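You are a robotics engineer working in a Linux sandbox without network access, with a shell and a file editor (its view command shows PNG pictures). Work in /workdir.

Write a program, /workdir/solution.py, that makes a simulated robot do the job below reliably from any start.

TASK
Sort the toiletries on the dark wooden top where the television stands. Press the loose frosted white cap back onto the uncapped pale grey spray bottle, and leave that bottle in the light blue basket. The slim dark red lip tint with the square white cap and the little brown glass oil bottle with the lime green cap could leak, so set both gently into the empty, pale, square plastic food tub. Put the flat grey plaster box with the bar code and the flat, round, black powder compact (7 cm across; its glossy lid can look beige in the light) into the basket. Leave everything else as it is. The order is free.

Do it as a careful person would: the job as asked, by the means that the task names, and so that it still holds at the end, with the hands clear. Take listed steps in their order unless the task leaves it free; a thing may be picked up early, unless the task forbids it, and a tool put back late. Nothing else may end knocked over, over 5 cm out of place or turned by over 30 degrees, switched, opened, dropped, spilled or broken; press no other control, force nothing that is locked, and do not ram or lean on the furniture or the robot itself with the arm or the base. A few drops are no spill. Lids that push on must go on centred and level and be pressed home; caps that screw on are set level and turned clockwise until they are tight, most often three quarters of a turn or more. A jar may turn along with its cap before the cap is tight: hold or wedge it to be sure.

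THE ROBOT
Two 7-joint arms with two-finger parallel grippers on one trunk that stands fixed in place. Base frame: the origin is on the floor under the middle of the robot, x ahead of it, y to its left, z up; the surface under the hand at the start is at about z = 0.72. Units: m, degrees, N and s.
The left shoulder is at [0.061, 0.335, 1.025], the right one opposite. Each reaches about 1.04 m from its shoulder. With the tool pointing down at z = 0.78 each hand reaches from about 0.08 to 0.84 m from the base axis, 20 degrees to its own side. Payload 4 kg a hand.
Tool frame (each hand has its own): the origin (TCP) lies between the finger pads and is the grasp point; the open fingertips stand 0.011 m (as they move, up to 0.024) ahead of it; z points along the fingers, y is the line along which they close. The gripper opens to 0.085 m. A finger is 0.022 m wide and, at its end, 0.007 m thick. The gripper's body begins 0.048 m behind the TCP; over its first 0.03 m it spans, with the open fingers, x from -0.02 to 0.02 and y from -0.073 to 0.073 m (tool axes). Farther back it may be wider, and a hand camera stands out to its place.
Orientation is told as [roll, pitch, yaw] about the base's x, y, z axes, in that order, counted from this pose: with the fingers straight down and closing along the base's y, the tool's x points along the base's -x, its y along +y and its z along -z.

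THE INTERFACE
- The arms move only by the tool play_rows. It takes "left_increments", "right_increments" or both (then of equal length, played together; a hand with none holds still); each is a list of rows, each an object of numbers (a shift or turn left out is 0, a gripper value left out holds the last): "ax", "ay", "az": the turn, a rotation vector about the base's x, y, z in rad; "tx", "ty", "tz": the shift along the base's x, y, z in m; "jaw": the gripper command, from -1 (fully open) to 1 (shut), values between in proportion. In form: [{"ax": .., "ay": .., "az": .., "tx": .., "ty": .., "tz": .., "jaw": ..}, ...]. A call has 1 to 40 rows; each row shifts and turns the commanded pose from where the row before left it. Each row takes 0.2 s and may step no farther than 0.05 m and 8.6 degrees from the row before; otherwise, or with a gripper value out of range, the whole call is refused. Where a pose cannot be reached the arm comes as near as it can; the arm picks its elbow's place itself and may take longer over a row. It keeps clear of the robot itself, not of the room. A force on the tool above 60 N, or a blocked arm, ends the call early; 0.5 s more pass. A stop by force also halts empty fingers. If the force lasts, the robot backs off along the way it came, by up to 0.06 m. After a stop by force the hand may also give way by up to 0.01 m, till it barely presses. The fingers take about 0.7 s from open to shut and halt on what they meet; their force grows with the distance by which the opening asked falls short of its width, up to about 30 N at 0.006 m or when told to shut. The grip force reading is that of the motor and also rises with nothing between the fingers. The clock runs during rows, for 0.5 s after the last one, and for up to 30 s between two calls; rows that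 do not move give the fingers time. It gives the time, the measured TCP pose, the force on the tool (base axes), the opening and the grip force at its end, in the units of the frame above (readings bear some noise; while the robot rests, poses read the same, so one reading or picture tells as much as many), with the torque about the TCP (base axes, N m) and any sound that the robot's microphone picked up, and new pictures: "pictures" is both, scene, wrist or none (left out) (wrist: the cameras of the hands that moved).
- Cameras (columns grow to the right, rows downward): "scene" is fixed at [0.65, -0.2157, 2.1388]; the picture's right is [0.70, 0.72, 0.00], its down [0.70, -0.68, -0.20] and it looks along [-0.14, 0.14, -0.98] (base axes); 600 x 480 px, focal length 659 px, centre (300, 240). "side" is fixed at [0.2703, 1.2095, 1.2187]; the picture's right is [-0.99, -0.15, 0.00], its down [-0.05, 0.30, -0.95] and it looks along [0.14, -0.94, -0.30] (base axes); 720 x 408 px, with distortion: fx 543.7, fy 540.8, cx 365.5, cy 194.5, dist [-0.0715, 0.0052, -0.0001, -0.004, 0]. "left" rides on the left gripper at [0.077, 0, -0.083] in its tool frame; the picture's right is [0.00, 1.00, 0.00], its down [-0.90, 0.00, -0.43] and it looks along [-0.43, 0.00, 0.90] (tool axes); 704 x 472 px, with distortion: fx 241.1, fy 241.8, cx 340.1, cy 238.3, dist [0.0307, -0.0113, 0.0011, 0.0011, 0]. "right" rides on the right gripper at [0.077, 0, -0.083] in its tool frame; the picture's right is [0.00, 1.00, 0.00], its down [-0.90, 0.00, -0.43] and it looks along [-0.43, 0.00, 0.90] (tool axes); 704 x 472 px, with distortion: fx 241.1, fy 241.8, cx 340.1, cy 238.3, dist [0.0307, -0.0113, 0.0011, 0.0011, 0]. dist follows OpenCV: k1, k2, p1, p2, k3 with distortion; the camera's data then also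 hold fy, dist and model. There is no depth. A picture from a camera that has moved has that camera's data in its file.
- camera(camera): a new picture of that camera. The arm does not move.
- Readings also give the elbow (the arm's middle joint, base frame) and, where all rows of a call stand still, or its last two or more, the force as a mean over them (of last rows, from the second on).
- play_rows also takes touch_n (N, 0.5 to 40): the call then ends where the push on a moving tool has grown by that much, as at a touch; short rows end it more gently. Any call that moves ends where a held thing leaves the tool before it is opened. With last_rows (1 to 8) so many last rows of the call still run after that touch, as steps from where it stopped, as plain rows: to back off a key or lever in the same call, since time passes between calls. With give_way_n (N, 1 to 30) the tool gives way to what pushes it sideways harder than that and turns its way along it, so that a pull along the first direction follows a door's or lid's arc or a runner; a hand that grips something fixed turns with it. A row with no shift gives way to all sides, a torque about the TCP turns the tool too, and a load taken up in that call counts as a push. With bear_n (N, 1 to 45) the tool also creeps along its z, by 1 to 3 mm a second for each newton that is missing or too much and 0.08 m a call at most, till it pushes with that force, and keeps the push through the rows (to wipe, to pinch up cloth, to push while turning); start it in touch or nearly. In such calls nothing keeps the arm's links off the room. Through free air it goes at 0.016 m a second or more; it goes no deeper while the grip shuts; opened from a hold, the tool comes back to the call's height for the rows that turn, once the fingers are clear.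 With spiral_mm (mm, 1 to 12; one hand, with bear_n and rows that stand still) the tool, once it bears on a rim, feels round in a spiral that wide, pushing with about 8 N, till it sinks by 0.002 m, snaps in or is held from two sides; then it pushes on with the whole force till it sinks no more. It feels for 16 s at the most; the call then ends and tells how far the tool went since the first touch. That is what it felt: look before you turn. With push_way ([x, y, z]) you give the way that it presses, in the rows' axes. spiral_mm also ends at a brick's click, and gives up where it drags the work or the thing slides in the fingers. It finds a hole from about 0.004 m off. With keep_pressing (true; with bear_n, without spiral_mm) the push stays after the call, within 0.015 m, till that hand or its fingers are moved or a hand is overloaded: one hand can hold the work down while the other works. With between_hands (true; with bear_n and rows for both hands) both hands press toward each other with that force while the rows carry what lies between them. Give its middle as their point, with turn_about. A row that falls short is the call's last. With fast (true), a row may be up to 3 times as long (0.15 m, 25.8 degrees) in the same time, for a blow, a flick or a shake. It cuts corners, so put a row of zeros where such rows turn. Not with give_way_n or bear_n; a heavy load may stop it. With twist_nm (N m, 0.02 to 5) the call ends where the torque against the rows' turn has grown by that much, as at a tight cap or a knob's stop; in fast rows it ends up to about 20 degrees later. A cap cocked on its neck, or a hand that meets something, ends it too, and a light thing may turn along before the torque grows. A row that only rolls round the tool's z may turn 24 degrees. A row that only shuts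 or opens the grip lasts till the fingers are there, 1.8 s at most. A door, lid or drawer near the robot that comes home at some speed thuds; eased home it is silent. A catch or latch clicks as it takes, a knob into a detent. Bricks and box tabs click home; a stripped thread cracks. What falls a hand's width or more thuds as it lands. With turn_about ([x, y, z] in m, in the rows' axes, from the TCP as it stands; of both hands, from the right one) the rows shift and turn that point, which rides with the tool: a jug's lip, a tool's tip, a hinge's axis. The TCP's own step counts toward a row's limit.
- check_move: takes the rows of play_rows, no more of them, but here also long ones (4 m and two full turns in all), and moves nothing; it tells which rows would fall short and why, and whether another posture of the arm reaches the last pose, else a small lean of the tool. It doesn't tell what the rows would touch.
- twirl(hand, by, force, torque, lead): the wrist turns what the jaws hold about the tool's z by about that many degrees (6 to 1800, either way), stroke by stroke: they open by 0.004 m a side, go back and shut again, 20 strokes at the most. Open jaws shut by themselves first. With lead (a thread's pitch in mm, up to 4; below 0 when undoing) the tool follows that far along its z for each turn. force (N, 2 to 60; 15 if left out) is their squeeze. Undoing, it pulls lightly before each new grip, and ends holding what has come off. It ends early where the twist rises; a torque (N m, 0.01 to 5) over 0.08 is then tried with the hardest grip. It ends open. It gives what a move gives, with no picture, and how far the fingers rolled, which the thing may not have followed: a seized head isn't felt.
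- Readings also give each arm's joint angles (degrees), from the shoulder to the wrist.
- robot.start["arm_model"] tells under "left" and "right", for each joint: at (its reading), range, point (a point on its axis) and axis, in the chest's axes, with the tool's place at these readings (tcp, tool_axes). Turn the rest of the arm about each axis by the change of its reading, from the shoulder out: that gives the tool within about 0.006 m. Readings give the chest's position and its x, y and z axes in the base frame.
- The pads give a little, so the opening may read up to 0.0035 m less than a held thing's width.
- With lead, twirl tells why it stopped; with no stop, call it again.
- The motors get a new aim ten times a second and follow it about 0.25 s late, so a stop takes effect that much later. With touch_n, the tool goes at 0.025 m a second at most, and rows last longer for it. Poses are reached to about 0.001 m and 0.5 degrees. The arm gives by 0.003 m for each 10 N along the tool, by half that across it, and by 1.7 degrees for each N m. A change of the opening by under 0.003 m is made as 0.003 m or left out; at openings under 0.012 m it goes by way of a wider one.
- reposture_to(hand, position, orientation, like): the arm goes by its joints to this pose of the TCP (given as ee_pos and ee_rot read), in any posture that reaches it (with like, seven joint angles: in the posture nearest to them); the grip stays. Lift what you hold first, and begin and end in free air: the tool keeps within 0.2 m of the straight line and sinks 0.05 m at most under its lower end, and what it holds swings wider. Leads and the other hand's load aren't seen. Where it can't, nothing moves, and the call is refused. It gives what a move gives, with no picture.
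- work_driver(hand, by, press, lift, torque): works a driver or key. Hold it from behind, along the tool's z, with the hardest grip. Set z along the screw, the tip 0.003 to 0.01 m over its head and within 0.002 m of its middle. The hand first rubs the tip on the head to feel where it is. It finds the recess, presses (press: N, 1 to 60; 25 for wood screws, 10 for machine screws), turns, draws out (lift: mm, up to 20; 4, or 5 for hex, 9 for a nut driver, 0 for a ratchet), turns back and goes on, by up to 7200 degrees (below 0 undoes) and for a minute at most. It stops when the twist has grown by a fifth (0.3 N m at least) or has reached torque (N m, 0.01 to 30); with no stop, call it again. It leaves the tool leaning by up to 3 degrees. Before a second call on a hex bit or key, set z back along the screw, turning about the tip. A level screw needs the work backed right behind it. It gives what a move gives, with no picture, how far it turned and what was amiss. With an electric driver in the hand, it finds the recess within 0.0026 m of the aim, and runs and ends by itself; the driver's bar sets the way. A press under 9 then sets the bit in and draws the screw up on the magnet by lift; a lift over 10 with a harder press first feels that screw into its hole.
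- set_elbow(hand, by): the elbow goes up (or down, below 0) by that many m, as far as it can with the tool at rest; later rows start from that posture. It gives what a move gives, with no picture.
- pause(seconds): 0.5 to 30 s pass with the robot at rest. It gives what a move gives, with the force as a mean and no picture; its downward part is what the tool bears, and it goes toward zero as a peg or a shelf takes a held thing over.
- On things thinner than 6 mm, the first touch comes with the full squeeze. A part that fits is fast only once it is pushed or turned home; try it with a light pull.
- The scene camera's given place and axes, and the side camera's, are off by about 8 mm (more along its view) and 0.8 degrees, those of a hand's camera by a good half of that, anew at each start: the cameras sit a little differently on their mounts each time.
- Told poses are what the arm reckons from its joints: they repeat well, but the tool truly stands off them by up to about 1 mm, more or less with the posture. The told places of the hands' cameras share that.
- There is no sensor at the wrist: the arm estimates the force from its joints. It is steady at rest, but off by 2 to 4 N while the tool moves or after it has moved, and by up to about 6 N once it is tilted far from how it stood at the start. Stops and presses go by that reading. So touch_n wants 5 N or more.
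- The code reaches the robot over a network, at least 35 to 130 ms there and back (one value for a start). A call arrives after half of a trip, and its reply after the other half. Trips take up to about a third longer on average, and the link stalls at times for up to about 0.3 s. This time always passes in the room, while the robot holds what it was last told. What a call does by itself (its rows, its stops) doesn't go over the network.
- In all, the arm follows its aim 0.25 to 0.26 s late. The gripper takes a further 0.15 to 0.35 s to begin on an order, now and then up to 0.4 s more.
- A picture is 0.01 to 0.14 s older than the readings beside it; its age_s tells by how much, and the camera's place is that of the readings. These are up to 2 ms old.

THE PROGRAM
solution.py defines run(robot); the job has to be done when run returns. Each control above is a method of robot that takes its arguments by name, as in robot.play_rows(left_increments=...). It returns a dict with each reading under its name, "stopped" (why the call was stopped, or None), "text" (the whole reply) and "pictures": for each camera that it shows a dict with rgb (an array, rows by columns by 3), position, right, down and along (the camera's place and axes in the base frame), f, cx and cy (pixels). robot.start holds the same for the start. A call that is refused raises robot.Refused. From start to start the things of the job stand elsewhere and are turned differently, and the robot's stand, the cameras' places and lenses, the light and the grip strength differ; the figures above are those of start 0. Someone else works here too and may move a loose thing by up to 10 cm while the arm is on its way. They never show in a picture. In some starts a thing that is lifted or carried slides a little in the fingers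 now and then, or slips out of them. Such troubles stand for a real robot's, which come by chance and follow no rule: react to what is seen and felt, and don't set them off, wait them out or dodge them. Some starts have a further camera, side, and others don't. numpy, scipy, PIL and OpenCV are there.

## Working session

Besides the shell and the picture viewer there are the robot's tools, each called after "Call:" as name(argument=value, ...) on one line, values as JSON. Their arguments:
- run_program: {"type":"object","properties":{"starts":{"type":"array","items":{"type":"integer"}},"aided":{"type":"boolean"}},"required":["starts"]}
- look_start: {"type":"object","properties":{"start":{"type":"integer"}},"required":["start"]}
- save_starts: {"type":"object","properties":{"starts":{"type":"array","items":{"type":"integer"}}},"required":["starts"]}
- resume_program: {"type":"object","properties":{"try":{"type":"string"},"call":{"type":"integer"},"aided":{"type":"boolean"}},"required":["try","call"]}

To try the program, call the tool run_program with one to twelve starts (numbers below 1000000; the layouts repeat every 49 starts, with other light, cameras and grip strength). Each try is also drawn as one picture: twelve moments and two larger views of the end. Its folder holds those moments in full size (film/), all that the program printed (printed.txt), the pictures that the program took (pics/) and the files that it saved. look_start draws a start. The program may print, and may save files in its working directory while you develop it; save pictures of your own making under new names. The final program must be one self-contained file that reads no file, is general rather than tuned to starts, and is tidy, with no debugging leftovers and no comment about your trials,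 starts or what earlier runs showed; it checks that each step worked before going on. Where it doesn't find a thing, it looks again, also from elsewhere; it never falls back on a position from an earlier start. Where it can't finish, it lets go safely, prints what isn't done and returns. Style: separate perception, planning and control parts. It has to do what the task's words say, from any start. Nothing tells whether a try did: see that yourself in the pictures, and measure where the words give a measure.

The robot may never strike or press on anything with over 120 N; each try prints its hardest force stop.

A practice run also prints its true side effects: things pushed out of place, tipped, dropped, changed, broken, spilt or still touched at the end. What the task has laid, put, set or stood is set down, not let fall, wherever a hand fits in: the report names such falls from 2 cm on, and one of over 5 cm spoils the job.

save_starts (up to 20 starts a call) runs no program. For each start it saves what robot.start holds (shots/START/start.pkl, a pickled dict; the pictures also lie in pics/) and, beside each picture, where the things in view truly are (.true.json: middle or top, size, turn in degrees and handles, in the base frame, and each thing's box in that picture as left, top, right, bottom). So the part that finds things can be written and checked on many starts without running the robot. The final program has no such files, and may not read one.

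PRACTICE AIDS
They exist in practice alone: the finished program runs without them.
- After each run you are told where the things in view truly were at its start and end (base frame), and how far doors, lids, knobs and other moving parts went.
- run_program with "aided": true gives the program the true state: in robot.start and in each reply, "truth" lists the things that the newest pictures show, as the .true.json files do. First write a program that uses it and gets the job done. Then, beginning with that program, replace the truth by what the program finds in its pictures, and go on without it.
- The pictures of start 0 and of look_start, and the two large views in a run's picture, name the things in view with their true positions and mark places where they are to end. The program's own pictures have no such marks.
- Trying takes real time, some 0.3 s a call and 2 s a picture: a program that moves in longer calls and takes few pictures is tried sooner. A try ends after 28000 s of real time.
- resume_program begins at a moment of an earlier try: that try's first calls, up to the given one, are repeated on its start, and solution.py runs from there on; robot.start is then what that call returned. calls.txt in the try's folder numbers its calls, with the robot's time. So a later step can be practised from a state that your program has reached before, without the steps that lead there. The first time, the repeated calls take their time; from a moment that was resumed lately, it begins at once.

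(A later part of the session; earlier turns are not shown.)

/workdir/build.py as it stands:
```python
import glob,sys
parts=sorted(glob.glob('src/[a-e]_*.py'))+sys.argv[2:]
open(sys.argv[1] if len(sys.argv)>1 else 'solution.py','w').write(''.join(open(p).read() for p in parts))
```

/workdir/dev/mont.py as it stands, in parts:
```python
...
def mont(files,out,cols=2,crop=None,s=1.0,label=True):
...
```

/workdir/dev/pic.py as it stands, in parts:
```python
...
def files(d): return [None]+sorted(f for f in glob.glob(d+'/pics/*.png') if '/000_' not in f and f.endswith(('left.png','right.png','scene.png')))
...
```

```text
The bottle is capped and all four things are in their containers.

start 4920: the program ran to its end; ended at 944 s after 943 calls; force stops 0; side effects: none; picture: runs/034_start4920/film.png
truly, at the start (base frame, m): face mist bottle middle [0.623, -0.056, 0.779], turned -15.0 degrees; lip tint middle [0.71, 0.098, 0.757], turned -110.0 degrees; food box middle [0.914, 0.25, 0.745], turned 17.0 degrees; hair oil bottle middle [0.905, 0.113, 0.755], turned -135.0 degrees; powder compact middle [0.805, 0.147, 0.725], turned -81.0 degrees; plastic basket middle [0.667, 0.016, 0.774], turned -148.0 degrees; plaster box middle [0.432, -0.165, 0.729], turned -85.0 degrees; face mist bottle button middle [0.623, -0.056, 0.848], slid to -0.0 (shut 0.0, open 0.005); television middle [0.715, -0.241, 0.925], turned -135.0 degrees; pill box lid middle [0.477, -0.16, 0.732], turned to -0.0 degrees (shut 0.0, open 105.0); pill box middle [0.478, -0.16, 0.724], turned -157.0 degrees; battery pack middle [0.471, -0.248, 0.728], turned -131.0 degrees; face mist bottle cap middle [0.587, -0.148, 0.738], turned -135.0 degrees; paper slip middle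 [0.523, -0.122, 0.72], its own corners [[0.533, -0.072, 0.72], [0.476, -0.138, 0.72], [0.513, -0.171, 0.72], [0.571, -0.105, 0.72]], 100% lying open; body scrub tube middle [0.607, -0.012, 0.782], turned 144.0 degrees; eraser middle [0.533, -0.228, 0.724], turned -130.0 degrees
truly, at the end (base frame, m): face mist bottle middle [0.623, -0.057, 0.779], turned -16.0 degrees; lip tint middle [0.826, 0.216, 0.747], turned -142.0 degrees; food box middle [0.916, 0.251, 0.745], turned 18.0 degrees; hair oil bottle middle [0.898, 0.26, 0.758], turned -51.0 degrees; powder compact middle [0.714, -0.002, 0.8], turned -73.0 degrees; plastic basket middle [0.667, 0.016, 0.774], turned -148.0 degrees; plaster box middle [0.725, -0.007, 0.82], turned -145.0 degrees; pill box lid middle [0.477, -0.16, 0.732], turned to -0.0 degrees (shut 0.0, open 105.0); face mist bottle button middle [0.623, -0.057, 0.848], slid to -0.0 (shut 0.0, open 0.005); face mist bottle cap middle [0.623, -0.057, 0.843], turned 37.0 degrees; battery pack middle [0.471, -0.248, 0.728], turned -131.0 degrees; paper slip middle [0.523, -0.122, 0.72], its own corners [[0.533, -0.072, 0.72], [0.476, -0.138, 0.72], [0.513, -0.171, 0.72], [0.571, -0.105, 0.72]], 100% lying open; eraser middle [0.533, -0.228, 0.724], turned -130.0 degrees; hair pin middle [0.496, -0.291, 0.723], turned -139.0 degrees; television middle [0.715, -0.241, 0.925], turned -135.0 degrees; clear pin tray middle [0.502, -0.294, 0.726], turned -133.0 degrees
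truly, parts that move: face mist bottle button slides from 0 (shut) to 5 (open) mm: -0 at the start, -0 to -0 on the way, -0 at the end; pill box lid turns from 0 (shut) to 105 (open) degrees: -0 at the start, -0 to -0 on the way, -0 at the end; earbud case lid turns from 0 (shut) to 105 (open) degrees: -0 at the start, -0 to -0 on the way, -0 at the end; powder compact lid turns from 0 (shut) to 110 (open) degrees: -0 at the start, -0 to -0 on the way, -0 at the end; television power button slides from 0 (shut) to 2 (open) mm: -0 at the start, -0 to -0 on the way, -0 at the end; floss box lid turns from 0 (shut) to 105 (open) degrees: -0 at the start, -0 to -0 on the way, -0 at the end
Not done: lip tint into the tub (the lip tint was not found)

start 4928: the program ran to its end; ended at 507 s after 527 calls; force stops 0; side effects: none; picture: runs/034_start4928/film.png
truly, at the start (base frame, m): face mist bottle middle [0.588, -0.091, 0.779], turned -15.0 degrees; lip tint middle [0.675, 0.062, 0.757], turned -110.0 degrees; food box middle [0.935, 0.279, 0.745], turned -53.0 degrees; hair oil bottle middle [0.87, 0.078, 0.755], turned -135.0 degrees; powder compact middle [0.764, 0.127, 0.725], turned -135.0 degrees; plastic basket middle [0.632, -0.019, 0.774], turned -148.0 degrees; plaster box middle [0.397, -0.201, 0.729], turned -85.0 degrees; face mist bottle button middle [0.588, -0.091, 0.848], slid to -0.0 (shut 0.0, open 0.005); television middle [0.68, -0.277, 0.925], turned -135.0 degrees; pill box lid middle [0.442, -0.196, 0.732], turned to -0.0 degrees (shut 0.0, open 105.0); body scrub tube middle [0.571, -0.048, 0.782], turned 144.0 degrees; pill box middle [0.442, -0.196, 0.724], turned -157.0 degrees; face mist bottle cap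 middle [0.552, -0.184, 0.738], turned -135.0 degrees; paper slip middle [0.488, -0.157, 0.72], its own corners [[0.498, -0.107, 0.72], [0.44, -0.174, 0.72], [0.478, -0.206, 0.72], [0.536, -0.14, 0.72]], 100% lying open; day cream tube middle [0.568, -0.006, 0.78], turned 116.0 degrees; eraser middle [0.498, -0.264, 0.724], turned -130.0 degrees
truly, at the end (base frame, m): face mist bottle middle [0.588, -0.091, 0.779], turned -15.0 degrees; lip tint middle [0.917, 0.283, 0.757], turned 0.0 degrees; food box middle [0.935, 0.279, 0.745], turned -53.0 degrees; hair oil bottle middle [0.955, 0.277, 0.758], turned -95.0 degrees; powder compact middle [0.68, -0.036, 0.8], turned -128.0 degrees; plastic basket middle [0.632, -0.019, 0.774], turned -148.0 degrees; plaster box middle [0.691, -0.042, 0.82], turned 35.0 degrees; face mist bottle button middle [0.588, -0.091, 0.848], slid to -0.0 (shut 0.0, open 0.005); face mist bottle cap middle [0.588, -0.091, 0.843], turned 27.0 degrees; pill box lid middle [0.442, -0.196, 0.732], turned to -0.0 degrees (shut 0.0, open 105.0); pill box middle [0.442, -0.196, 0.724], turned -157.0 degrees; paper slip middle [0.488, -0.157, 0.72], its own corners [[0.498, -0.107, 0.72], [0.44, -0.174, 0.72], [0.478, -0.206, 0.72], [0.536, -0.14, 0.72]], 100% lying open; body scrub tube middle [0.571, -0.048, 0.782], turned 144.0 degrees; television middle [0.68, -0.277, 0.925], turned -135.0 degrees; battery pack middle [0.436, -0.283, 0.728], turned -131.0 degrees; eraser middle [0.498, -0.264, 0.724], turned -130.0 degrees
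truly, parts that move: face mist bottle button slides from 0 (shut) to 5 (open) mm: -0 at the start, -0 to -0 on the way, -0 at the end; pill box lid turns from 0 (shut) to 105 (open) degrees: -0 at the start, -0 to -0 on the way, -0 at the end; powder compact lid turns from 0 (shut) to 110 (open) degrees: -0 at the start, -0 to -0 on the way, -0 at the end; television power button slides from 0 (shut) to 2 (open) mm: -0 at the start, -0 to -0 on the way, -0 at the end; floss box lid turns from 0 (shut) to 105 (open) degrees: -0 at the start, -0 to -0 on the way, -0 at the end; earbud case lid turns from 0 (shut) to 105 (open) degrees: -0 at the start, -0 to -0 on the way, -0 at the end
The bottle is capped and all four things are in their containers.

start 4900: the program ran to its end; ended at 1125 s after 942 calls; force stops 0; side effects: compact was dropped, not set down; powder compact was let fall 12 cm into its place; picture: runs/034_start4900/film.png
truly, at the start (base frame, m): face mist bottle middle [0.48, -0.199, 0.779], turned 30.0 degrees; lip tint middle [0.433, -0.029, 0.757], turned -65.0 degrees; food box middle [0.574, 0.371, 0.745], turned 169.0 degrees; hair oil bottle middle [0.56, 0.12, 0.755], turned -90.0 degrees; powder compact middle [0.475, 0.087, 0.725], turned -103.0 degrees; plastic basket middle [0.46, -0.117, 0.774], turned -103.0 degrees; plaster box middle [0.422, -0.411, 0.729], turned -40.0 degrees; face mist bottle button middle [0.48, -0.199, 0.848], slid to -0.0 (shut 0.0, open 0.005); television middle [0.676, -0.265, 0.925], turned -90.0 degrees; body scrub tube middle [0.438, -0.18, 0.782], turned -171.0 degrees; day cream tube middle [0.406, -0.153, 0.78], turned 161.0 degrees; lid middle [0.56, 0.12, 0.787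], turned -90.0 degrees; face wash tube middle [0.412, -0.12, 0.782], turned 140.0 degrees; lip tint cap middle [0.433, -0.029, 0.803], turned -65.0 degrees; baby shoe middle [0.482, -0.12, 0.774]; baby shoe middle [0.491, -0.062, 0.774]
truly, at the end (base frame, m): face mist bottle middle [0.481, -0.199, 0.779], turned 30.0 degrees; lip tint middle [0.591, 0.382, 0.757], turned 70.0 degrees; food box middle [0.574, 0.371, 0.745], turned 168.0 degrees; hair oil bottle middle [0.559, 0.36, 0.758], turned 65.0 degrees; powder compact middle [0.408, -0.058, 0.757], turned 71.0 degrees; plastic basket middle [0.46, -0.117, 0.774], turned -103.0 degrees; plaster box middle [0.512, -0.096, 0.797], turned 68.0 degrees; lid middle [0.559, 0.36, 0.79], turned 65.0 degrees; lip tint cap middle [0.591, 0.382, 0.803], turned 70.0 degrees; toner cap middle [0.688, 0.434, 0.844], turned -40.0 degrees; battery pack middle [0.508, -0.442, 0.728], turned -86.0 degrees; pill box lid middle [0.451, -0.376, 0.732], turned to -0.0 degrees (shut 0.0, open 105.0); coat button middle [0.55, -0.521, 0.722], turned -90.0 degrees; toner bottle middle [0.688, 0.434, 0.79], turned -40.0 degrees; pill box middle [0.451, -0.376, 0.724], turned -112.0 degrees; finger ring middle [0.558, -0.493, 0.723], turned -90.0 degrees
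truly, parts that move: face mist bottle button slides from 0 (shut) to 5 (open) mm: -0 at the start, -0 to -0 on the way, -0 at the end; pill box lid turns from 0 (shut) to 105 (open) degrees: -0 at the start, -0 to -0 on the way, -0 at the end; powder compact lid turns from 0 (shut) to 110 (open) degrees: -0 at the start, -0 to -0 on the way, -0 at the end; television power button slides from 0 (shut) to 2 (open) mm: -0 at the start, -0 to -0 on the way, -0 at the end; floss box lid turns from 0 (shut) to 105 (open) degrees: -0 at the start, -0 to -0 on the way, -0 at the end; earbud case lid turns from 0 (shut) to 105 (open) degrees: -0 at the start, -0 to -0 on the way, -0 at the end
Not done: powder compact into the basket (the powder compact was not found)

start 4911: the program ran to its end; ended at 274 s after 275 calls; force stops 0; side effects: none; picture: runs/034_start4911/film.png
truly, at the start (base frame, m): face mist bottle middle [0.481, 0.401, 0.779], turned 30.0 degrees; lip tint middle [0.433, 0.571, 0.757], turned -65.0 degrees; food box middle [0.57, 0.879, 0.745], turned -58.0 degrees; hair oil bottle middle [0.56, 0.72, 0.755], turned -90.0 degrees; powder compact middle [0.448, 0.711, 0.725], turned 154.0 degrees; plastic basket middle [0.461, 0.483, 0.774], turned -103.0 degrees; plaster box middle [0.423, 0.188, 0.729], turned -40.0 degrees; lip tint cap middle [0.433, 0.571, 0.803], turned -65.0 degrees; face mist bottle button middle [0.481, 0.401, 0.848], slid to -0.0 (shut 0.0, open 0.005); baby shoe middle [0.491, 0.538, 0.774]; face wash tube middle [0.413, 0.48, 0.782], turned 140.0 degrees; baby shoe middle [0.482, 0.48, 0.774]; day cream tube middle [0.406, 0.447, 0.78], turned 161.0 degrees; body scrub tube middle [0.438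, 0.42, 0.782], turned -171.0 degrees; soap box middle [0.484, 0.537, 0.74], turned -13.0 degrees; cotton pad box middle [0.593, 0.601, 0.775], turned -90.0 degrees
truly, at the end (base frame, m): face mist bottle middle [0.481, 0.401, 0.779], turned 30.0 degrees; lip tint middle [0.589, 0.874, 0.757], turned -110.0 degrees; food box middle [0.57, 0.879, 0.745], turned -58.0 degrees; hair oil bottle middle [0.552, 0.883, 0.758], turned -60.0 degrees; powder compact middle [0.509, 0.512, 0.8], turned 29.0 degrees; plastic basket middle [0.461, 0.483, 0.774], turned -103.0 degrees; plaster box middle [0.515, 0.489, 0.819], turned 77.0 degrees; face mist bottle button middle [0.481, 0.401, 0.848], slid to -0.0 (shut 0.0, open 0.005); face mist bottle cap middle [0.481, 0.401, 0.843], turned -90.0 degrees; face wash tube middle [0.413, 0.48, 0.782], turned 140.0 degrees; day cream tube middle [0.406, 0.447, 0.78], turned 161.0 degrees; powder compact lid middle [0.512, 0.511, 0.809], turned to -0.0 degrees (shut 0.0, open 110.0); body scrub tube middle [0.438, 0.42, 0.782], turned -171.0 degrees; baby shoe middle [0.481, 0.481, 0.774]; baby shoe middle [0.491, 0.538, 0.774]; face wash tube cap middle [0.413, 0.48, 0.732], turned 140.0 degrees
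truly, parts that move: face mist bottle button slides from 0 (shut) to 5 (open) mm: -0 at the start, -0 to -0 on the way, -0 at the end; earbud case lid turns from 0 (shut) to 105 (open) degrees: -0 at the start, -0 to -0 on the way, -0 at the end; pill box lid turns from 0 (shut) to 105 (open) degrees: -0 at the start, -0 to -0 on the way, -0 at the end; floss box lid turns from 0 (shut) to 105 (open) degrees: -0 at the start, -0 to -0 on the way, -0 at the end; powder compact lid turns from 0 (shut) to 110 (open) degrees: -0 at the start, -0 to -0 on the way, -0 at the end; television power button slides from 0 (shut) to 2 (open) mm: -0 at the start, -0 to -0 on the way, -0 at the end
The bottle is capped and all four things are in their containers.

start 4935: the program ran to its end; ended at 278 s after 280 calls; force stops 0; side effects: none; picture: runs/034_start4935/film.png
truly, at the start (base frame, m): face mist bottle middle [0.68, -0.199, 0.779], turned 30.0 degrees; food box middle [0.639, 0.426, 0.745], turned -127.0 degrees; hair oil bottle middle [0.76, 0.12, 0.755], turned -90.0 degrees; powder compact middle [0.777, 0.239, 0.725], turned -12.0 degrees; plastic basket middle [0.66, -0.117, 0.774], turned -103.0 degrees; plaster box middle [0.622, -0.412, 0.729], turned -40.0 degrees; face mist bottle button middle [0.68, -0.199, 0.848], slid to -0.0 (shut 0.0, open 0.005); day cream tube middle [0.606, -0.153, 0.78], turned 161.0 degrees; lip tint cap middle [0.633, -0.029, 0.803], turned -65.0 degrees; face wash tube middle [0.612, -0.12, 0.782], turned 140.0 degrees; lid middle [0.76, 0.12, 0.787], turned -90.0 degrees; body scrub tube middle [0.638, -0.18, 0.782], turned -171.0 degrees; baby shoe middle [0.682, -0.12, 0.774]; powder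 compact lid middle [0.777, 0.238, 0.735], turned to -0.0 degrees (shut 0.0, open 110.0); baby shoe middle [0.691, -0.062, 0.774]
truly, at the end (base frame, m): face mist bottle middle [0.681, -0.199, 0.779], turned 30.0 degrees; lip tint middle [0.657, 0.428, 0.757], turned 60.0 degrees; food box middle [0.639, 0.426, 0.745], turned -127.0 degrees; hair oil bottle middle [0.62, 0.422, 0.758], turned -149.0 degrees; powder compact middle [0.708, -0.091, 0.8], turned -63.0 degrees; plastic basket middle [0.66, -0.117, 0.774], turned -103.0 degrees; plaster box middle [0.718, -0.091, 0.82], turned -100.0 degrees; day cream tube middle [0.606, -0.153, 0.78], turned 161.0 degrees; face wash tube middle [0.612, -0.12, 0.782], turned 140.0 degrees; face mist bottle button middle [0.681, -0.199, 0.848], slid to -0.0 (shut 0.0, open 0.005); face mist bottle cap middle [0.681, -0.199, 0.843], turned -30.0 degrees; body scrub tube middle [0.638, -0.18, 0.782], turned -171.0 degrees; lid middle [0.62, 0.422, 0.79], turned -149.0 degrees; body scrub tube cap middle [0.638, -0.18, 0.732], turned -171.0 degrees; baby shoe middle [0.68, -0.119, 0.774]; powder compact lid middle [0.711, -0.092, 0.809], turned to -0.0 degrees (shut 0.0, open 110.0)
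truly, parts that move: face mist bottle button slides from 0 (shut) to 5 (open) mm: -0 at the start, -0 to -0 on the way, -0 at the end; powder compact lid turns from 0 (shut) to 110 (open) degrees: -0 at the start, -0 to -0 on the way, -0 at the end; pill box lid turns from 0 (shut) to 105 (open) degrees: -0 at the start, -0 to -0 on the way, -0 at the end; television power button slides from 0 (shut) to 2 (open) mm: -0 at the start, -0 to -0 on the way, -0 at the end; floss box lid turns from 0 (shut) to 105 (open) degrees: -0 at the start, -0 to -0 on the way, -0 at the end; earbud case lid turns from 0 (shut) to 105 (open) degrees: -0 at the start, -0 to -0 on the way, -0 at the end
The bottle is capped and all four things are in their containers.
```

View /workdir/runs/034_start4920/film.png

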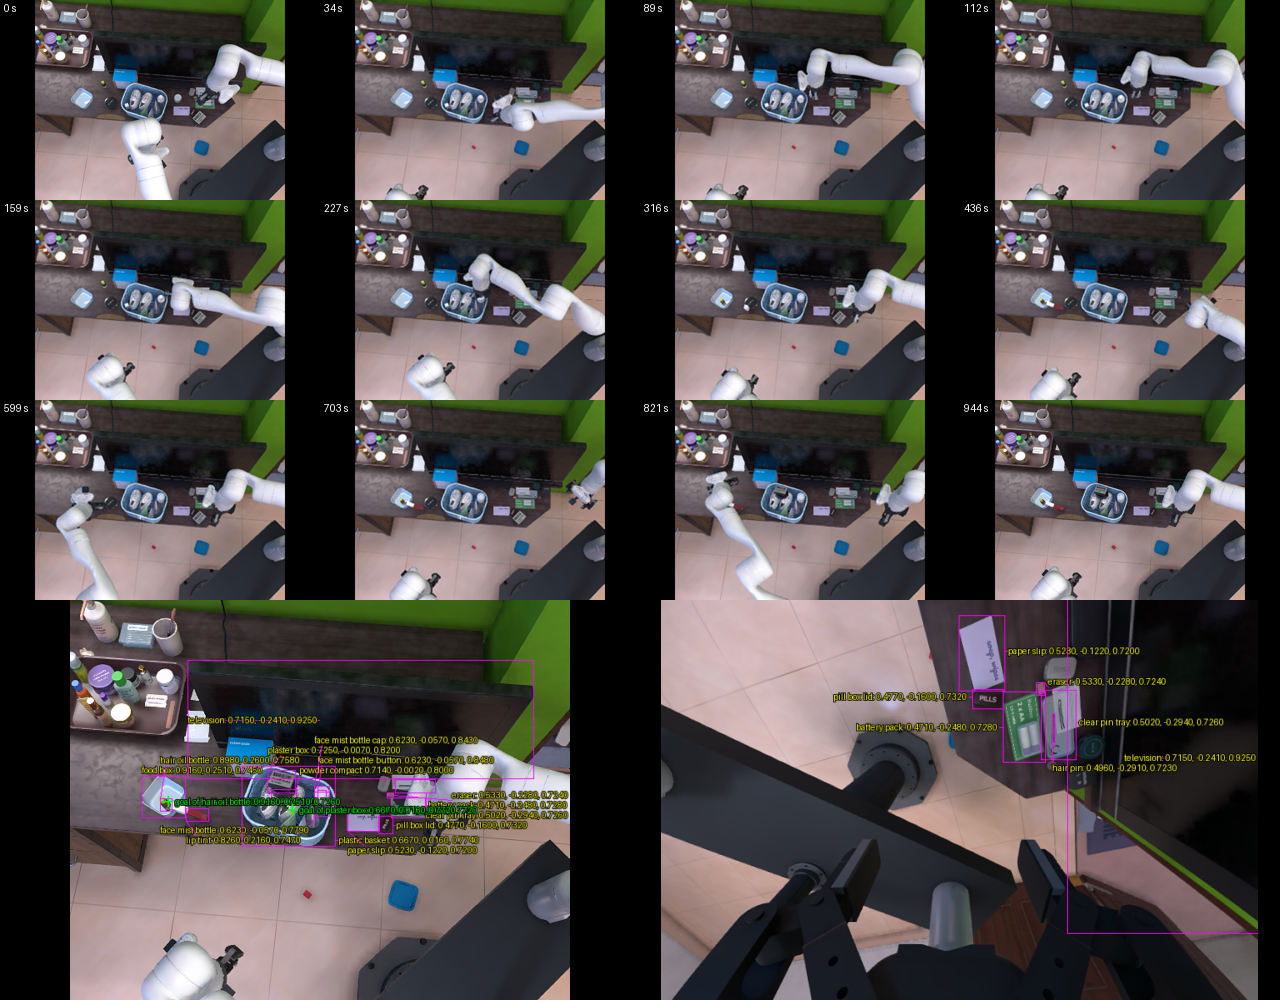

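```bash
cd /workdir && for s in 4920 4900 4928 4948 4945; do echo == $s; cat runs/034_start$s/printed.txt | head -5; grep -v -E 'check_move|play_rows$|camera$' runs/034_start$s/calls.txt | cut -c1-160 | head -20; done
```

```text
== 4920
Not done: lip tint into the tub (the lip tint was not found)
336 330.8 s pause
457 443.9 s set_elbow
500 491.0 s set_elbow
677 672.0 s set_elbow
853 841.7 s set_elbow
878 867.7 s set_elbow
940 931.3 s set_elbow
== 4900
Not done: powder compact into the basket (the powder compact was not found)
25 30.2 s set_elbow
37 47.2 s set_elbow
53 66.9 s set_elbow
132 161.5 s pause
162 194.4 s set_elbow
193 227.9 s set_elbow
203 238.9 s set_elbow
243 291.2 s set_elbow
312 359.1 s set_elbow
337 383.7 s pause
349 401.4 s set_elbow
395 451.4 s set_elbow
404 470.3 s set_elbow
440 506.6 s set_elbow
450 517.1 s set_elbow
457 527.2 s set_elbow
481 565.2 s set_elbow
500 586.7 s set_elbow
509 599.9 s set_elbow
525 618.7 s set_elbow
== 4928
The bottle is capped and all four things are in their containers.
363 349.2 s set_elbow
== 4948
The bottle is capped and all four things are in their containers.
33 36.5 s set_elbow
111 125.1 s set_elbow
121 142.9 s reposture_to
141 163.4 s set_elbow
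260 296.4 s set_elbow
== 4945
The bottle is capped and all four things are in their containers.
7 11.6 s set_elbow
230 234.6 s set_elbow
```

```bash
cd /workdir && sed -n '326,340p' runs/034_start4920/calls.txt; echo; sed -n '126,136p;326,352p' runs/034_start4900/calls.txt | tr '\n' ';'; python build.py solution.py dev/debug.py; grep -l 'slipped' runs/*/log.txt | while read f; do echo $f; grep -B2 'slipped' $f | cut -c1-170; done | tail -70
```

```text
326 321.7 s camera
327 321.8 s check_move
328 324.4 s play_rows
329 324.5 s camera
330 325.9 s play_rows
331 326.0 s camera
332 326.2 s check_move
333 327.1 s play_rows
334 327.2 s check_move
335 328.7 s play_rows
336 330.8 s pause
337 332.2 s play_rows
338 332.3 s check_move
339 335.2 s play_rows
340 335.4 s check_move

126 156.7 s play_rows;127 156.8 s camera;128 158.2 s play_rows;129 158.2 s camera;130 158.4 s check_move;131 159.4 s play_rows;132 161.5 s pause;133 161.6 s check_move;134 162.7 s play_rows;135 162.8 s check_move;136 164.0 s play_rows;326 368.9 s check_move;327 370.7 s play_rows;328 372.2 s play_rows;329 373.8 s play_rows;330 375.5 s play_rows;331 377.1 s play_rows;332 378.7 s play_rows;333 379.9 s play_rows;334 379.9 s camera;335 380.1 s check_move;336 381.6 s play_rows;337 383.7 s pause;338 384.9 s play_rows;339 385.1 s check_move;340 386.9 s play_rows;341 387.0 s check_move;342 389.8 s play_rows;343 391.9 s play_rows;344 392.0 s check_move;345 396.1 s play_rows;346 396.2 s camera;347 396.3 s check_move;348 399.3 s play_rows;349 401.4 s set_elbow;350 401.5 s camera;351 401.6 s check_move;352 404.6 s play_rows;runs/020_start36/log.txt
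302.1 confirm#50 powder compact True 0.85 1.00 err [0.9, 0.5, -0.5] tilt 0
304.8    X#313 play_rows stopped in row 4 (left hand): the held thing left the tool; the commanded pose is now the measured one
304.8 !! Trouble the powder compact slipped out of the fingers
runs/021_start52/log.txt
152.9   grip l [0.8652, 0.1546, 0.7804] h-49 l31 q[-2, 52, 50] F[1.9, 0.9, -1.4] o0.0209/23
152.9 confirm#27 oil bottle True 1.00 1.00 err [1.1, -1.2, 2.0] tilt 0
154.2 !! Trouble the oil bottle slipped out of the fingers
runs/021_start93/log.txt
218.5 confirm#39 powder compact True 0.85 1.00 err [-0.5, 1.0, -0.5] tilt 0
219.9    X#226 play_rows stopped in row 2 (left hand): the held thing left the tool; the commanded pose is now the measured one
219.9 !! Trouble the powder compact slipped out of the fingers
runs/024_start52/log.txt
229.6 confirm#40 powder compact True 0.92 1.00 err [-0.7, -0.6, -0.5] tilt 0
231.0    X#229 play_rows stopped in row 2 (left hand): the held thing left the tool; the commanded pose is now the measured one
234.3 !! Trouble the powder compact slipped out of the fingers
--
421.6 confirm#95 powder compact True 0.88 1.00 err [0.3, -0.3, -0.5] tilt 0
423.1    X#436 play_rows stopped in row 3 (left hand): the held thing left the tool; the commanded pose is now the measured one
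426.4 !! Trouble the powder compact slipped out of the fingers
runs/026_start108/log.txt
169.3 confirm#33 oil bottle True 1.00 1.00 err [-0.3, -1.4, 2.0] tilt 0
169.3 SHIFT tub [35.9, -79.7, 0.0]
172.8 !! Trouble the oil bottle slipped in the fingers
runs/030_start158/log.txt
143.0   grip l [0.5548, 0.7247, 0.7815] h140 l-20 q[-40, 64, -70] F[-1.0, 0.2, -1.3] o0.0203/38
143.0 confirm#26 oil bottle True 0.71 1.00 err [-3.4, 4.1, 2.0] tilt 0
146.4 !! Trouble the oil bottle slipped in the fingers
runs/030_start159/log.txt
242.3 confirm#38 powder compact True 0.75 0.90 err [-0.4, 0.7, -0.5] tilt 0
245.6    X#219 play_rows heard: thud | stopped in row 5 (left hand): the held thing left the tool; the commanded pose is now the measur
248.9 !! Trouble the powder compact slipped out of the fingers
runs/032_start997/log.txt
196.9 confirm#32 lip tint True 1.00 0.71 err [0.3, 0.9, -0.0] tilt 0
198.3    X#181 play_rows stopped in row 4 (left hand): the held thing left the tool; the commanded pose is now the measured one
201.5 !! Trouble the lip tint slipped out of the fingers
--
316.5 confirm#59 powder compact True 0.91 1.00 err [0.2, 1.0, -0.5] tilt 0
319.9    X#307 play_rows heard: thud | stopped in row 5 (left hand): the held thing left the tool; the commanded pose is now the measur
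323.1 !! Trouble the powder compact slipped out of the fingers
```

Call:
run_program(starts=[4900,4920], aided=true)

```text
start 4900: the program ran to its end; ended at 305 s after 284 calls; force stops 0; side effects: none; picture: runs/035_start4900/film.png
truly, at the start (base frame, m): face mist bottle middle [0.48, -0.199, 0.779], turned 30.0 degrees; lip tint middle [0.433, -0.029, 0.757], turned -65.0 degrees; food box middle [0.574, 0.371, 0.745], turned 169.0 degrees; hair oil bottle middle [0.56, 0.12, 0.755], turned -90.0 degrees; powder compact middle [0.475, 0.087, 0.725], turned -103.0 degrees; plastic basket middle [0.46, -0.117, 0.774], turned -103.0 degrees; plaster box middle [0.422, -0.411, 0.729], turned -40.0 degrees; face mist bottle button middle [0.48, -0.199, 0.848], slid to -0.0 (shut 0.0, open 0.005); television middle [0.676, -0.265, 0.925], turned -90.0 degrees; body scrub tube middle [0.438, -0.18, 0.782], turned -171.0 degrees; day cream tube middle [0.406, -0.153, 0.78], turned 161.0 degrees; lid middle [0.56, 0.12, 0.787], turned -90.0 degrees; face wash tube middle [0.412, -0.12, 0.782], turned 140.0 degrees; lip tint cap middle [0.433, -0.029, 0.803], turned -65.0 degrees; baby shoe middle [0.482, -0.12, 0.774]; baby shoe middle [0.491, -0.062, 0.774]
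truly, at the end (base frame, m): face mist bottle middle [0.481, -0.199, 0.779], turned 30.0 degrees; lip tint middle [0.585, 0.356, 0.757], turned -70.0 degrees; food box middle [0.574, 0.371, 0.745], turned 168.0 degrees; hair oil bottle middle [0.564, 0.387, 0.758], turned -113.0 degrees; powder compact middle [0.507, -0.095, 0.8], turned 134.0 degrees; plastic basket middle [0.46, -0.117, 0.774], turned -103.0 degrees; plaster box middle [0.517, -0.104, 0.82], turned 77.0 degrees; face mist bottle button middle [0.481, -0.199, 0.848], slid to -0.0 (shut 0.0, open 0.005); face mist bottle cap middle [0.481, -0.199, 0.843], turned -90.0 degrees; day cream tube middle [0.406, -0.153, 0.78], turned 161.0 degrees; face wash tube middle [0.412, -0.12, 0.782], turned 140.0 degrees; body scrub tube middle [0.438, -0.18, 0.782], turned -171.0 degrees; powder compact lid middle [0.511, -0.095, 0.809], turned to -0.0 degrees (shut 0.0, open 110.0); baby shoe middle [0.481, -0.119, 0.774]; baby shoe middle [0.49, -0.061, 0.774]; body scrub tube cap middle [0.438, -0.18, 0.732], turned -171.0 degrees
truly, parts that move: face mist bottle button slides from 0 (shut) to 5 (open) mm: -0 at the start, -0 to -0 on the way, -0 at the end; pill box lid turns from 0 (shut) to 105 (open) degrees: -0 at the start, -0 to -0 on the way, -0 at the end; powder compact lid turns from 0 (shut) to 110 (open) degrees: -0 at the start, -0 to -0 on the way, -0 at the end; television power button slides from 0 (shut) to 2 (open) mm: -0 at the start, -0 to -0 on the way, -0 at the end; floss box lid turns from 0 (shut) to 105 (open) degrees: -0 at the start, -0 to -0 on the way, -0 at the end; earbud case lid turns from 0 (shut) to 105 (open) degrees: -0 at the start, -0 to -0 on the way, -0 at the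 end
The bottle is capped and all four things are in their containers.
t=305 hooks T []

start 4920: the program ran to its end; ended at 413 s after 425 calls; force stops 0; side effects: none; picture: runs/035_start4920/film.png
truly, at the start (base frame, m): face mist bottle middle [0.623, -0.056, 0.779], turned -15.0 degrees; lip tint middle [0.71, 0.098, 0.757], turned -110.0 degrees; food box middle [0.914, 0.25, 0.745], turned 17.0 degrees; hair oil bottle middle [0.905, 0.113, 0.755], turned -135.0 degrees; powder compact middle [0.805, 0.147, 0.725], turned -81.0 degrees; plastic basket middle [0.667, 0.016, 0.774], turned -148.0 degrees; plaster box middle [0.432, -0.165, 0.729], turned -85.0 degrees; face mist bottle button middle [0.623, -0.056, 0.848], slid to -0.0 (shut 0.0, open 0.005); television middle [0.715, -0.241, 0.925], turned -135.0 degrees; pill box lid middle [0.477, -0.16, 0.732], turned to -0.0 degrees (shut 0.0, open 105.0); pill box middle [0.478, -0.16, 0.724], turned -157.0 degrees; battery pack middle [0.471, -0.248, 0.728], turned -131.0 degrees; face mist bottle cap middle [0.587, -0.148, 0.738], turned -135.0 degrees; paper slip middle [0.523, -0.122, 0.72], its own corners [[0.533, -0.072, 0.72], [0.476, -0.138, 0.72], [0.513, -0.171, 0.72], [0.571, -0.105, 0.72]], 100% lying open; body scrub tube middle [0.607, -0.012, 0.782], turned 144.0 degrees; eraser middle [0.533, -0.228, 0.724], turned -130.0 degrees
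truly, at the end (base frame, m): face mist bottle middle [0.623, -0.056, 0.779], turned -15.0 degrees; lip tint middle [0.929, 0.244, 0.757], turned 170.0 degrees; food box middle [0.914, 0.251, 0.745], turned 17.0 degrees; hair oil bottle middle [0.896, 0.259, 0.758], turned -46.0 degrees; powder compact middle [0.713, -0.003, 0.799], turned -79.0 degrees; plastic basket middle [0.667, 0.016, 0.774], turned -148.0 degrees; plaster box middle [0.732, -0.001, 0.819], turned -143.0 degrees; battery pack middle [0.471, -0.248, 0.728], turned -131.0 degrees; coat button middle [0.445, -0.333, 0.722], turned -135.0 degrees; day cream tube middle [0.603, 0.029, 0.78], turned 116.0 degrees; finger ring middle [0.471, -0.319, 0.723], turned -135.0 degrees; pill box lid middle [0.477, -0.16, 0.732], turned to -0.0 degrees (shut 0.0, open 105.0); earbud case lid middle [0.455, -0.389, 0.738], turned to -0.0 degrees (shut 0.0, open 105.0); pill box middle [0.478, -0.16, 0.724], turned -157.0 degrees; face mist bottle button middle [0.623, -0.056, 0.848], slid to -0.0 (shut 0.0, open 0.005); balm jar lid middle [0.502, -0.358, 0.744], turned -135.0 degrees
truly, parts that move: face mist bottle button slides from 0 (shut) to 5 (open) mm: -0 at the start, -0 to -0 on the way, -0 at the end; pill box lid turns from 0 (shut) to 105 (open) degrees: -0 at the start, -0 to -0 on the way, -0 at the end; earbud case lid turns from 0 (shut) to 105 (open) degrees: -0 at the start, -0 to -0 on the way, -0 at the end; powder compact lid turns from 0 (shut) to 110 (open) degrees: -0 at the start, -0 to -0 on the way, -0 at the end; television power button slides from 0 (shut) to 2 (open) mm: -0 at the start, -0 to -0 on the way, -0 at the end; floss box lid turns from 0 (shut) to 105 (open)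 degrees: -0 at the start, -0 to -0 on the way, -0 at the end
The bottle is capped and all four things are in their containers.
t=412 hooks T ['198.3 !! Trouble the lip tint slipped out of the fingers']
```

```bash
cd /workdir && cat dev/pic.py; python - <<'EOF'
for d,lo,hi in (('034_start4900',120,400),('034_start4920',300,350)):
    n=0; out=[]
    for l in open(f'runs/{d}/calls.txt'):
        p=l.split()
        if not p[0].isdigit(): continue
        if p[3]=='camera':
            n+=1
            if lo<int(p[0])<hi: out.append(f'{n}:#{p[0]}@{p[1]}')
    print(d,' '.join(out))
EOF
cat dev/exp_probe.py | head -30
```

```text
import sys,glob
from dev.mont import mont
def files(d): return [None]+sorted(f for f in glob.glob(d+'/pics/*.png') if '/000_' not in f and f.endswith(('left.png','right.png','scene.png')))
if __name__=='__main__':
    F=files(sys.argv[1]); mont([F[int(n)] for n in sys.argv[2:]],'pics/m.png',2 if len(sys.argv)<9 else 3,s=1.0 if len(sys.argv)<9 else 0.7)
034_start4900 24:#124@153.6 25:#127@156.8 26:#129@158.2 27:#156@187.3 28:#159@189.4 29:#163@194.5 30:#166@197.9 31:#169@199.4 32:#172@203.1 33:#175@205.1 34:#181@213.1 35:#184@217.1 36:#187@220.7 37:#190@222.2 38:#194@227.9 39:#197@232.0 40:#200@235.6 41:#204@238.9 42:#207@242.2 43:#210@244.7 44:#216@260.8 45:#222@266.9 46:#225@270.0 47:#227@271.5 48:#244@291.3 49:#259@304.2 50:#262@305.6 51:#266@310.4 52:#270@313.9 53:#273@316.7 54:#275@318.0 55:#287@332.1 56:#304@346.7 57:#307@348.0 58:#313@359.2 59:#317@362.9 60:#321@365.4 61:#323@367.4 62:#334@379.9 63:#346@396.2 64:#350@401.5 65:#353@404.7 66:#356@406.1 67:#359@409.6 68:#362@413.5 69:#365@415.3 70:#371@423.3 71:#374@427.0 72:#377@429.1 73:#380@432.8 74:#383@437.1 75:#386@440.9 76:#389@442.5 77:#392@446.1 78:#396@451.5 79:#399@452.9
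034_start4920 56:#312@309.7 57:#315@310.9 58:#318@312.5 59:#323@318.7 60:#326@321.7 61:#329@324.5 62:#331@326.0 63:#345@340.6 64:#348@343.2


def run(robot):
    arm = Arm(robot, "left")
    start = arm.pose
    foot = start.apply(np.array([[-0.0083, 0, 0.0394]]))[0]
    hold = start.inverse() @ Pose(foot, np.eye(3))
    centre = np.array([0.6235, -0.0562, 0.8753]) + foot - start.p
    def attempt(e, sign):
        c = centre + e[0] * way(start.yaw) + e[1] * way(start.yaw + 90)
        u = sign * way(start.yaw)
        def tool(along, up, tilt):
            return Pose(c + along * u + up * UP, Rotation.from_rotvec(np.radians(tilt) * np.cross(UP, u)).as_matrix()) @ hold.inverse()
        arm.go(arm.pose.shifted((0.882 - arm.pose.p[2]) * UP))
        arm.settle(tool(0.003, 0.007, 12), 0.0006)
        keys = [tool(0.003, 0.007, 12), tool(0.003, 0.0017, 12), tool(-0.002, 0.0017, 12), tool(-0.002, -0.003, 0), tool(0.0, -0.004, 0)]
        rows = []
        for a, b in zip(keys, keys[1:]):
            for k in range(4):
                part = [Pose(a.p + t * (b.p - a.p), Rotation.from_rotvec(t * Rotation.from_matrix(b.R @ a.R.T).as_rotvec()).as_matrix() @ a.R) for t in (k / 4, (k + 1) / 4)]
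                rows += rows_along(part[0], Pose.stack(part[1:]), 1)
            rows.append({"tz": 0.0})
        stop = arm.play(rows, touch_n=5)
        z1 = (arm.pose @ hold).p[2] - c[2]
        arm.lower_to(0.861)
        return '%s %+d %s z %.1f %.1f' % (np.round(1000 * np.array(e), 1).tolist(), sign, (stop or '')[:18], 1000 * z1, 1000 * ((arm.pose @ hold).p[2] - c[2]))
    for i, e in enumerate([(0, 0), (1.5, 0), (-1.5, 0), (0, 1.5), (0, -1.5), (1.2, 1.2), (-1.2, -1.2), (-1.2, 1.2), (1.2, -1.2), (0, 2.2), (0, -2.2), (2.2, 0), (-2.2, 0), (0, 0)]):
        print(attempt(np.array(e) / 1000, 1 if i % 2 else -1), robot.camera(camera="left") and '')
```

View /workdir/runs/034_start4900/film.png

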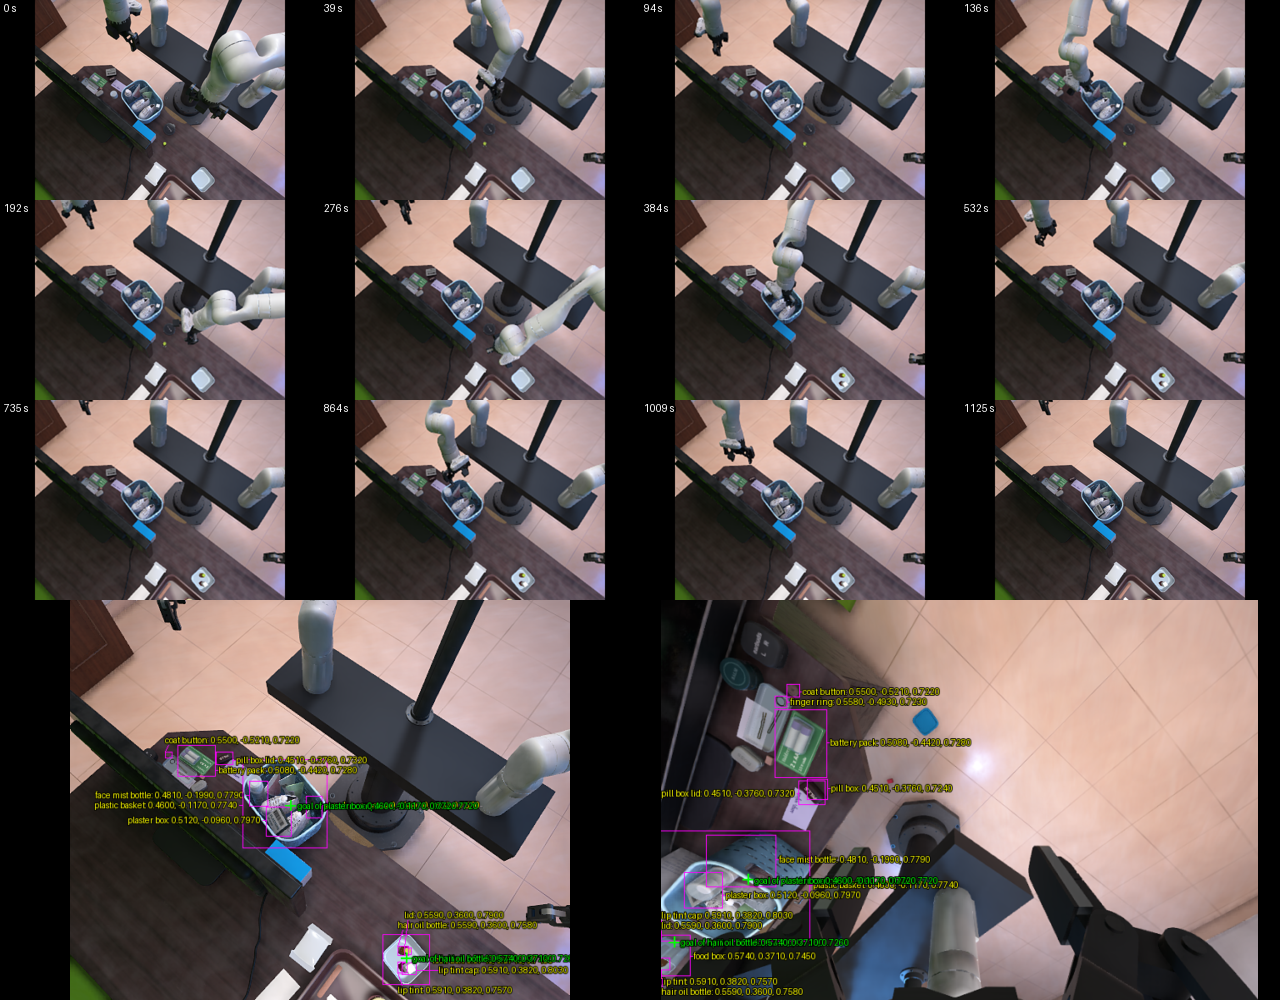

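```bash
cd /workdir && python - <<'EOF'
from dev.pic import *
a=files('runs/034_start4900'); b=files('runs/034_start4920')
mont([a[61],a[62],b[62],b[63]],'pics/m.png',2,s=1.0)
EOF
cat > solution.py <<'EOF'
def run(robot):
    s=robot.start
    print(s['text'][:900])
    for k in range(2):
        r=robot.camera(camera='right' if s['right_finger_force']>3 else 'left')
        print(r['time_s'],[(t['name'],t['centre'],t.get('tilt')) for t in r['truth'] if t['name'] in('powder compact','lip tint')])
        robot.pause(seconds=1)
EOF
```

```text
(no output)
```

View /workdir/pics/m.png

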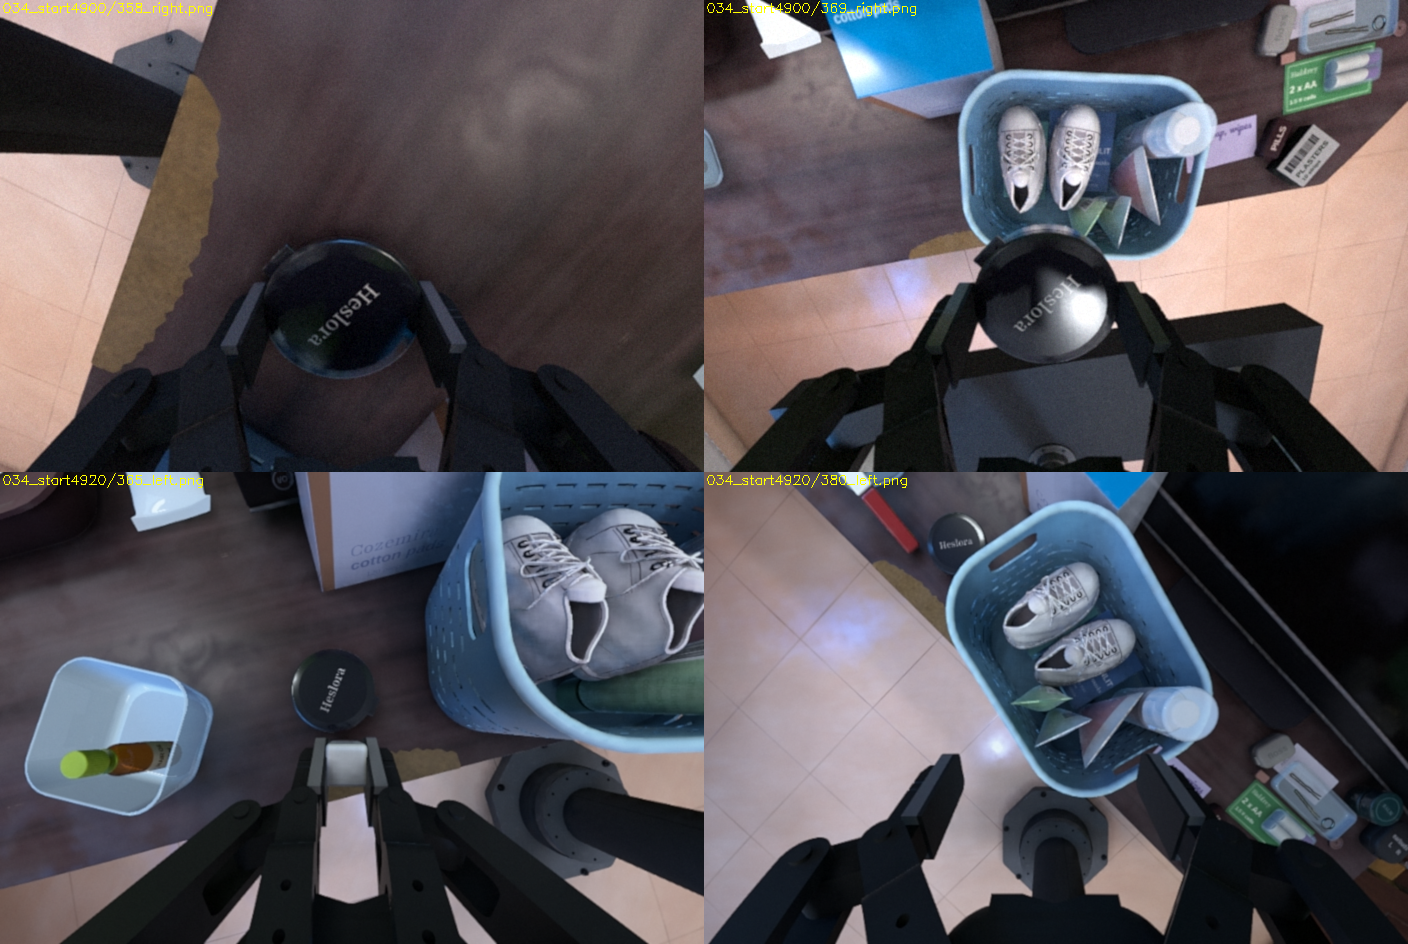

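Call:
resume_program(try="034_start4900", call=336, aided=true)

```text
start 4900: the program crashed; ended at 382 s after 1 calls; force stops 0; side effects: compact was dropped, not set down; powder compact was let fall 12 cm into its place; picture: runs/036_start4900/film.png
truly, at the start (base frame, m): face mist bottle middle [0.48, -0.199, 0.779], turned 30.0 degrees; lip tint middle [0.433, -0.029, 0.757], turned -65.0 degrees; food box middle [0.574, 0.371, 0.745], turned 169.0 degrees; hair oil bottle middle [0.56, 0.12, 0.755], turned -90.0 degrees; powder compact middle [0.475, 0.087, 0.725], turned -103.0 degrees; plastic basket middle [0.46, -0.117, 0.774], turned -103.0 degrees; plaster box middle [0.422, -0.411, 0.729], turned -40.0 degrees; face mist bottle button middle [0.48, -0.199, 0.848], slid to -0.0 (shut 0.0, open 0.005); television middle [0.676, -0.265, 0.925], turned -90.0 degrees; body scrub tube middle [0.438, -0.18, 0.782], turned -171.0 degrees; day cream tube middle [0.406, -0.153, 0.78], turned 161.0 degrees; lid middle [0.56, 0.12, 0.787], turned -90.0 degrees; face wash tube middle [0.412, -0.12, 0.782], turned 140.0 degrees; lip tint cap middle [0.433, -0.029, 0.803], turned -65.0 degrees; baby shoe middle [0.482, -0.12, 0.774]; baby shoe middle [0.491, -0.062, 0.774]
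truly, at the end (base frame, m): face mist bottle middle [0.481, -0.199, 0.779], turned 30.0 degrees; lip tint middle [0.591, 0.382, 0.757], turned 70.0 degrees; food box middle [0.574, 0.371, 0.745], turned 168.0 degrees; hair oil bottle middle [0.559, 0.36, 0.758], turned 65.0 degrees; powder compact middle [0.416, -0.061, 0.762], turned -27.0 degrees; plastic basket middle [0.46, -0.117, 0.774], turned -103.0 degrees; plaster box middle [0.422, -0.411, 0.729], turned -40.0 degrees; face mist bottle button middle [0.481, -0.199, 0.848], slid to -0.0 (shut 0.0, open 0.005); face mist bottle cap middle [0.481, -0.199, 0.843], turned -90.0 degrees; baby shoe middle [0.494, -0.062, 0.774]; baby shoe middle [0.483, -0.121, 0.774]; face wash tube middle [0.412, -0.12, 0.782], turned 144.0 degrees; powder compact lid middle [0.426, -0.06, 0.76], turned to -0.0 degrees (shut 0.0, open 110.0); day cream tube middle [0.406, -0.153, 0.78], turned 161.0 degrees; body scrub tube middle [0.438, -0.18, 0.782], turned -171.0 degrees; soap box middle [0.484, -0.063, 0.74], turned -13.0 degrees
truly, parts that move: face mist bottle button slides from 0 (shut) to 5 (open) mm: -0 at the start, -0 to -0 on the way, -0 at the end; pill box lid turns from 0 (shut) to 105 (open) degrees: -0 at the start, -0 to -0 on the way, -0 at the end; powder compact lid turns from 0 (shut) to 110 (open) degrees: -0 at the start, -0 to -0 on the way, -0 at the end; television power button slides from 0 (shut) to 2 (open) mm: -0 at the start, -0 to -0 on the way, -0 at the end; floss box lid turns from 0 (shut) to 105 (open) degrees: -0 at the start, -0 to -0 on the way, -0 at the end; earbud case lid turns from 0 (shut) to 105 (open) degrees: -0 at the start, -0 to -0 on the way, -0 at the end
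time_s: 381.6
left_ee_pos: [0.3729, 0.5096, 1.025]
left_ee_rot: [-0.4, 0.0, -150.0]
left_ft_force: [-1.5, -0.4, -0.8]
left_moment: [0.05, -0.16, 0.05]
left_opening: 0.0267
left_finger_force: 0.1
left_joint angles: [-14.0, 8.7, 18.3, 101.4, -2.5, 70.3, 3.0]
left_elbow: [0.1219, 0.3519, 1.44]
right_ee_pos: [0.4728, -0.0878, 0.9117]
right_ee_rot: [0.2, 7.9, 169.9]
right_ft_force: [-1.1, 0.2, -1.6]
right_moment: [-0.19, -0.25, -0.07]
right_opening: 0.0597
right_finger_force: 0.0
right_joint angles: [50.7, 28.0, 24.5, 98.8, -8.0, 49.6, -34.6]
right_elbow: [0.191, -0.1791, 1.3952]
right joints allow a turn about the tool's z of: [190.0, -270.0]
chest position: [0.0, -0.0001, 1.025]
chest axes: [[1.0, 0.0, 0.0], [0.0, 1.0, 0.0], [0.0, 0.0, 1.0]]
stopped in row 5 (right hand): the held thing left the tool; the commanded pose is now the measured one
Traceback (most recent call last):
  File "solution.py", line 6, in run
    print(r['time_s'],[(t['name'],t['centre'],t.get('tilt')) for t in r['truth'] if t['name'] in('powder compact','lip tint')])
          ~^^^^^^^^^^
KeyError: 'time_s'
```

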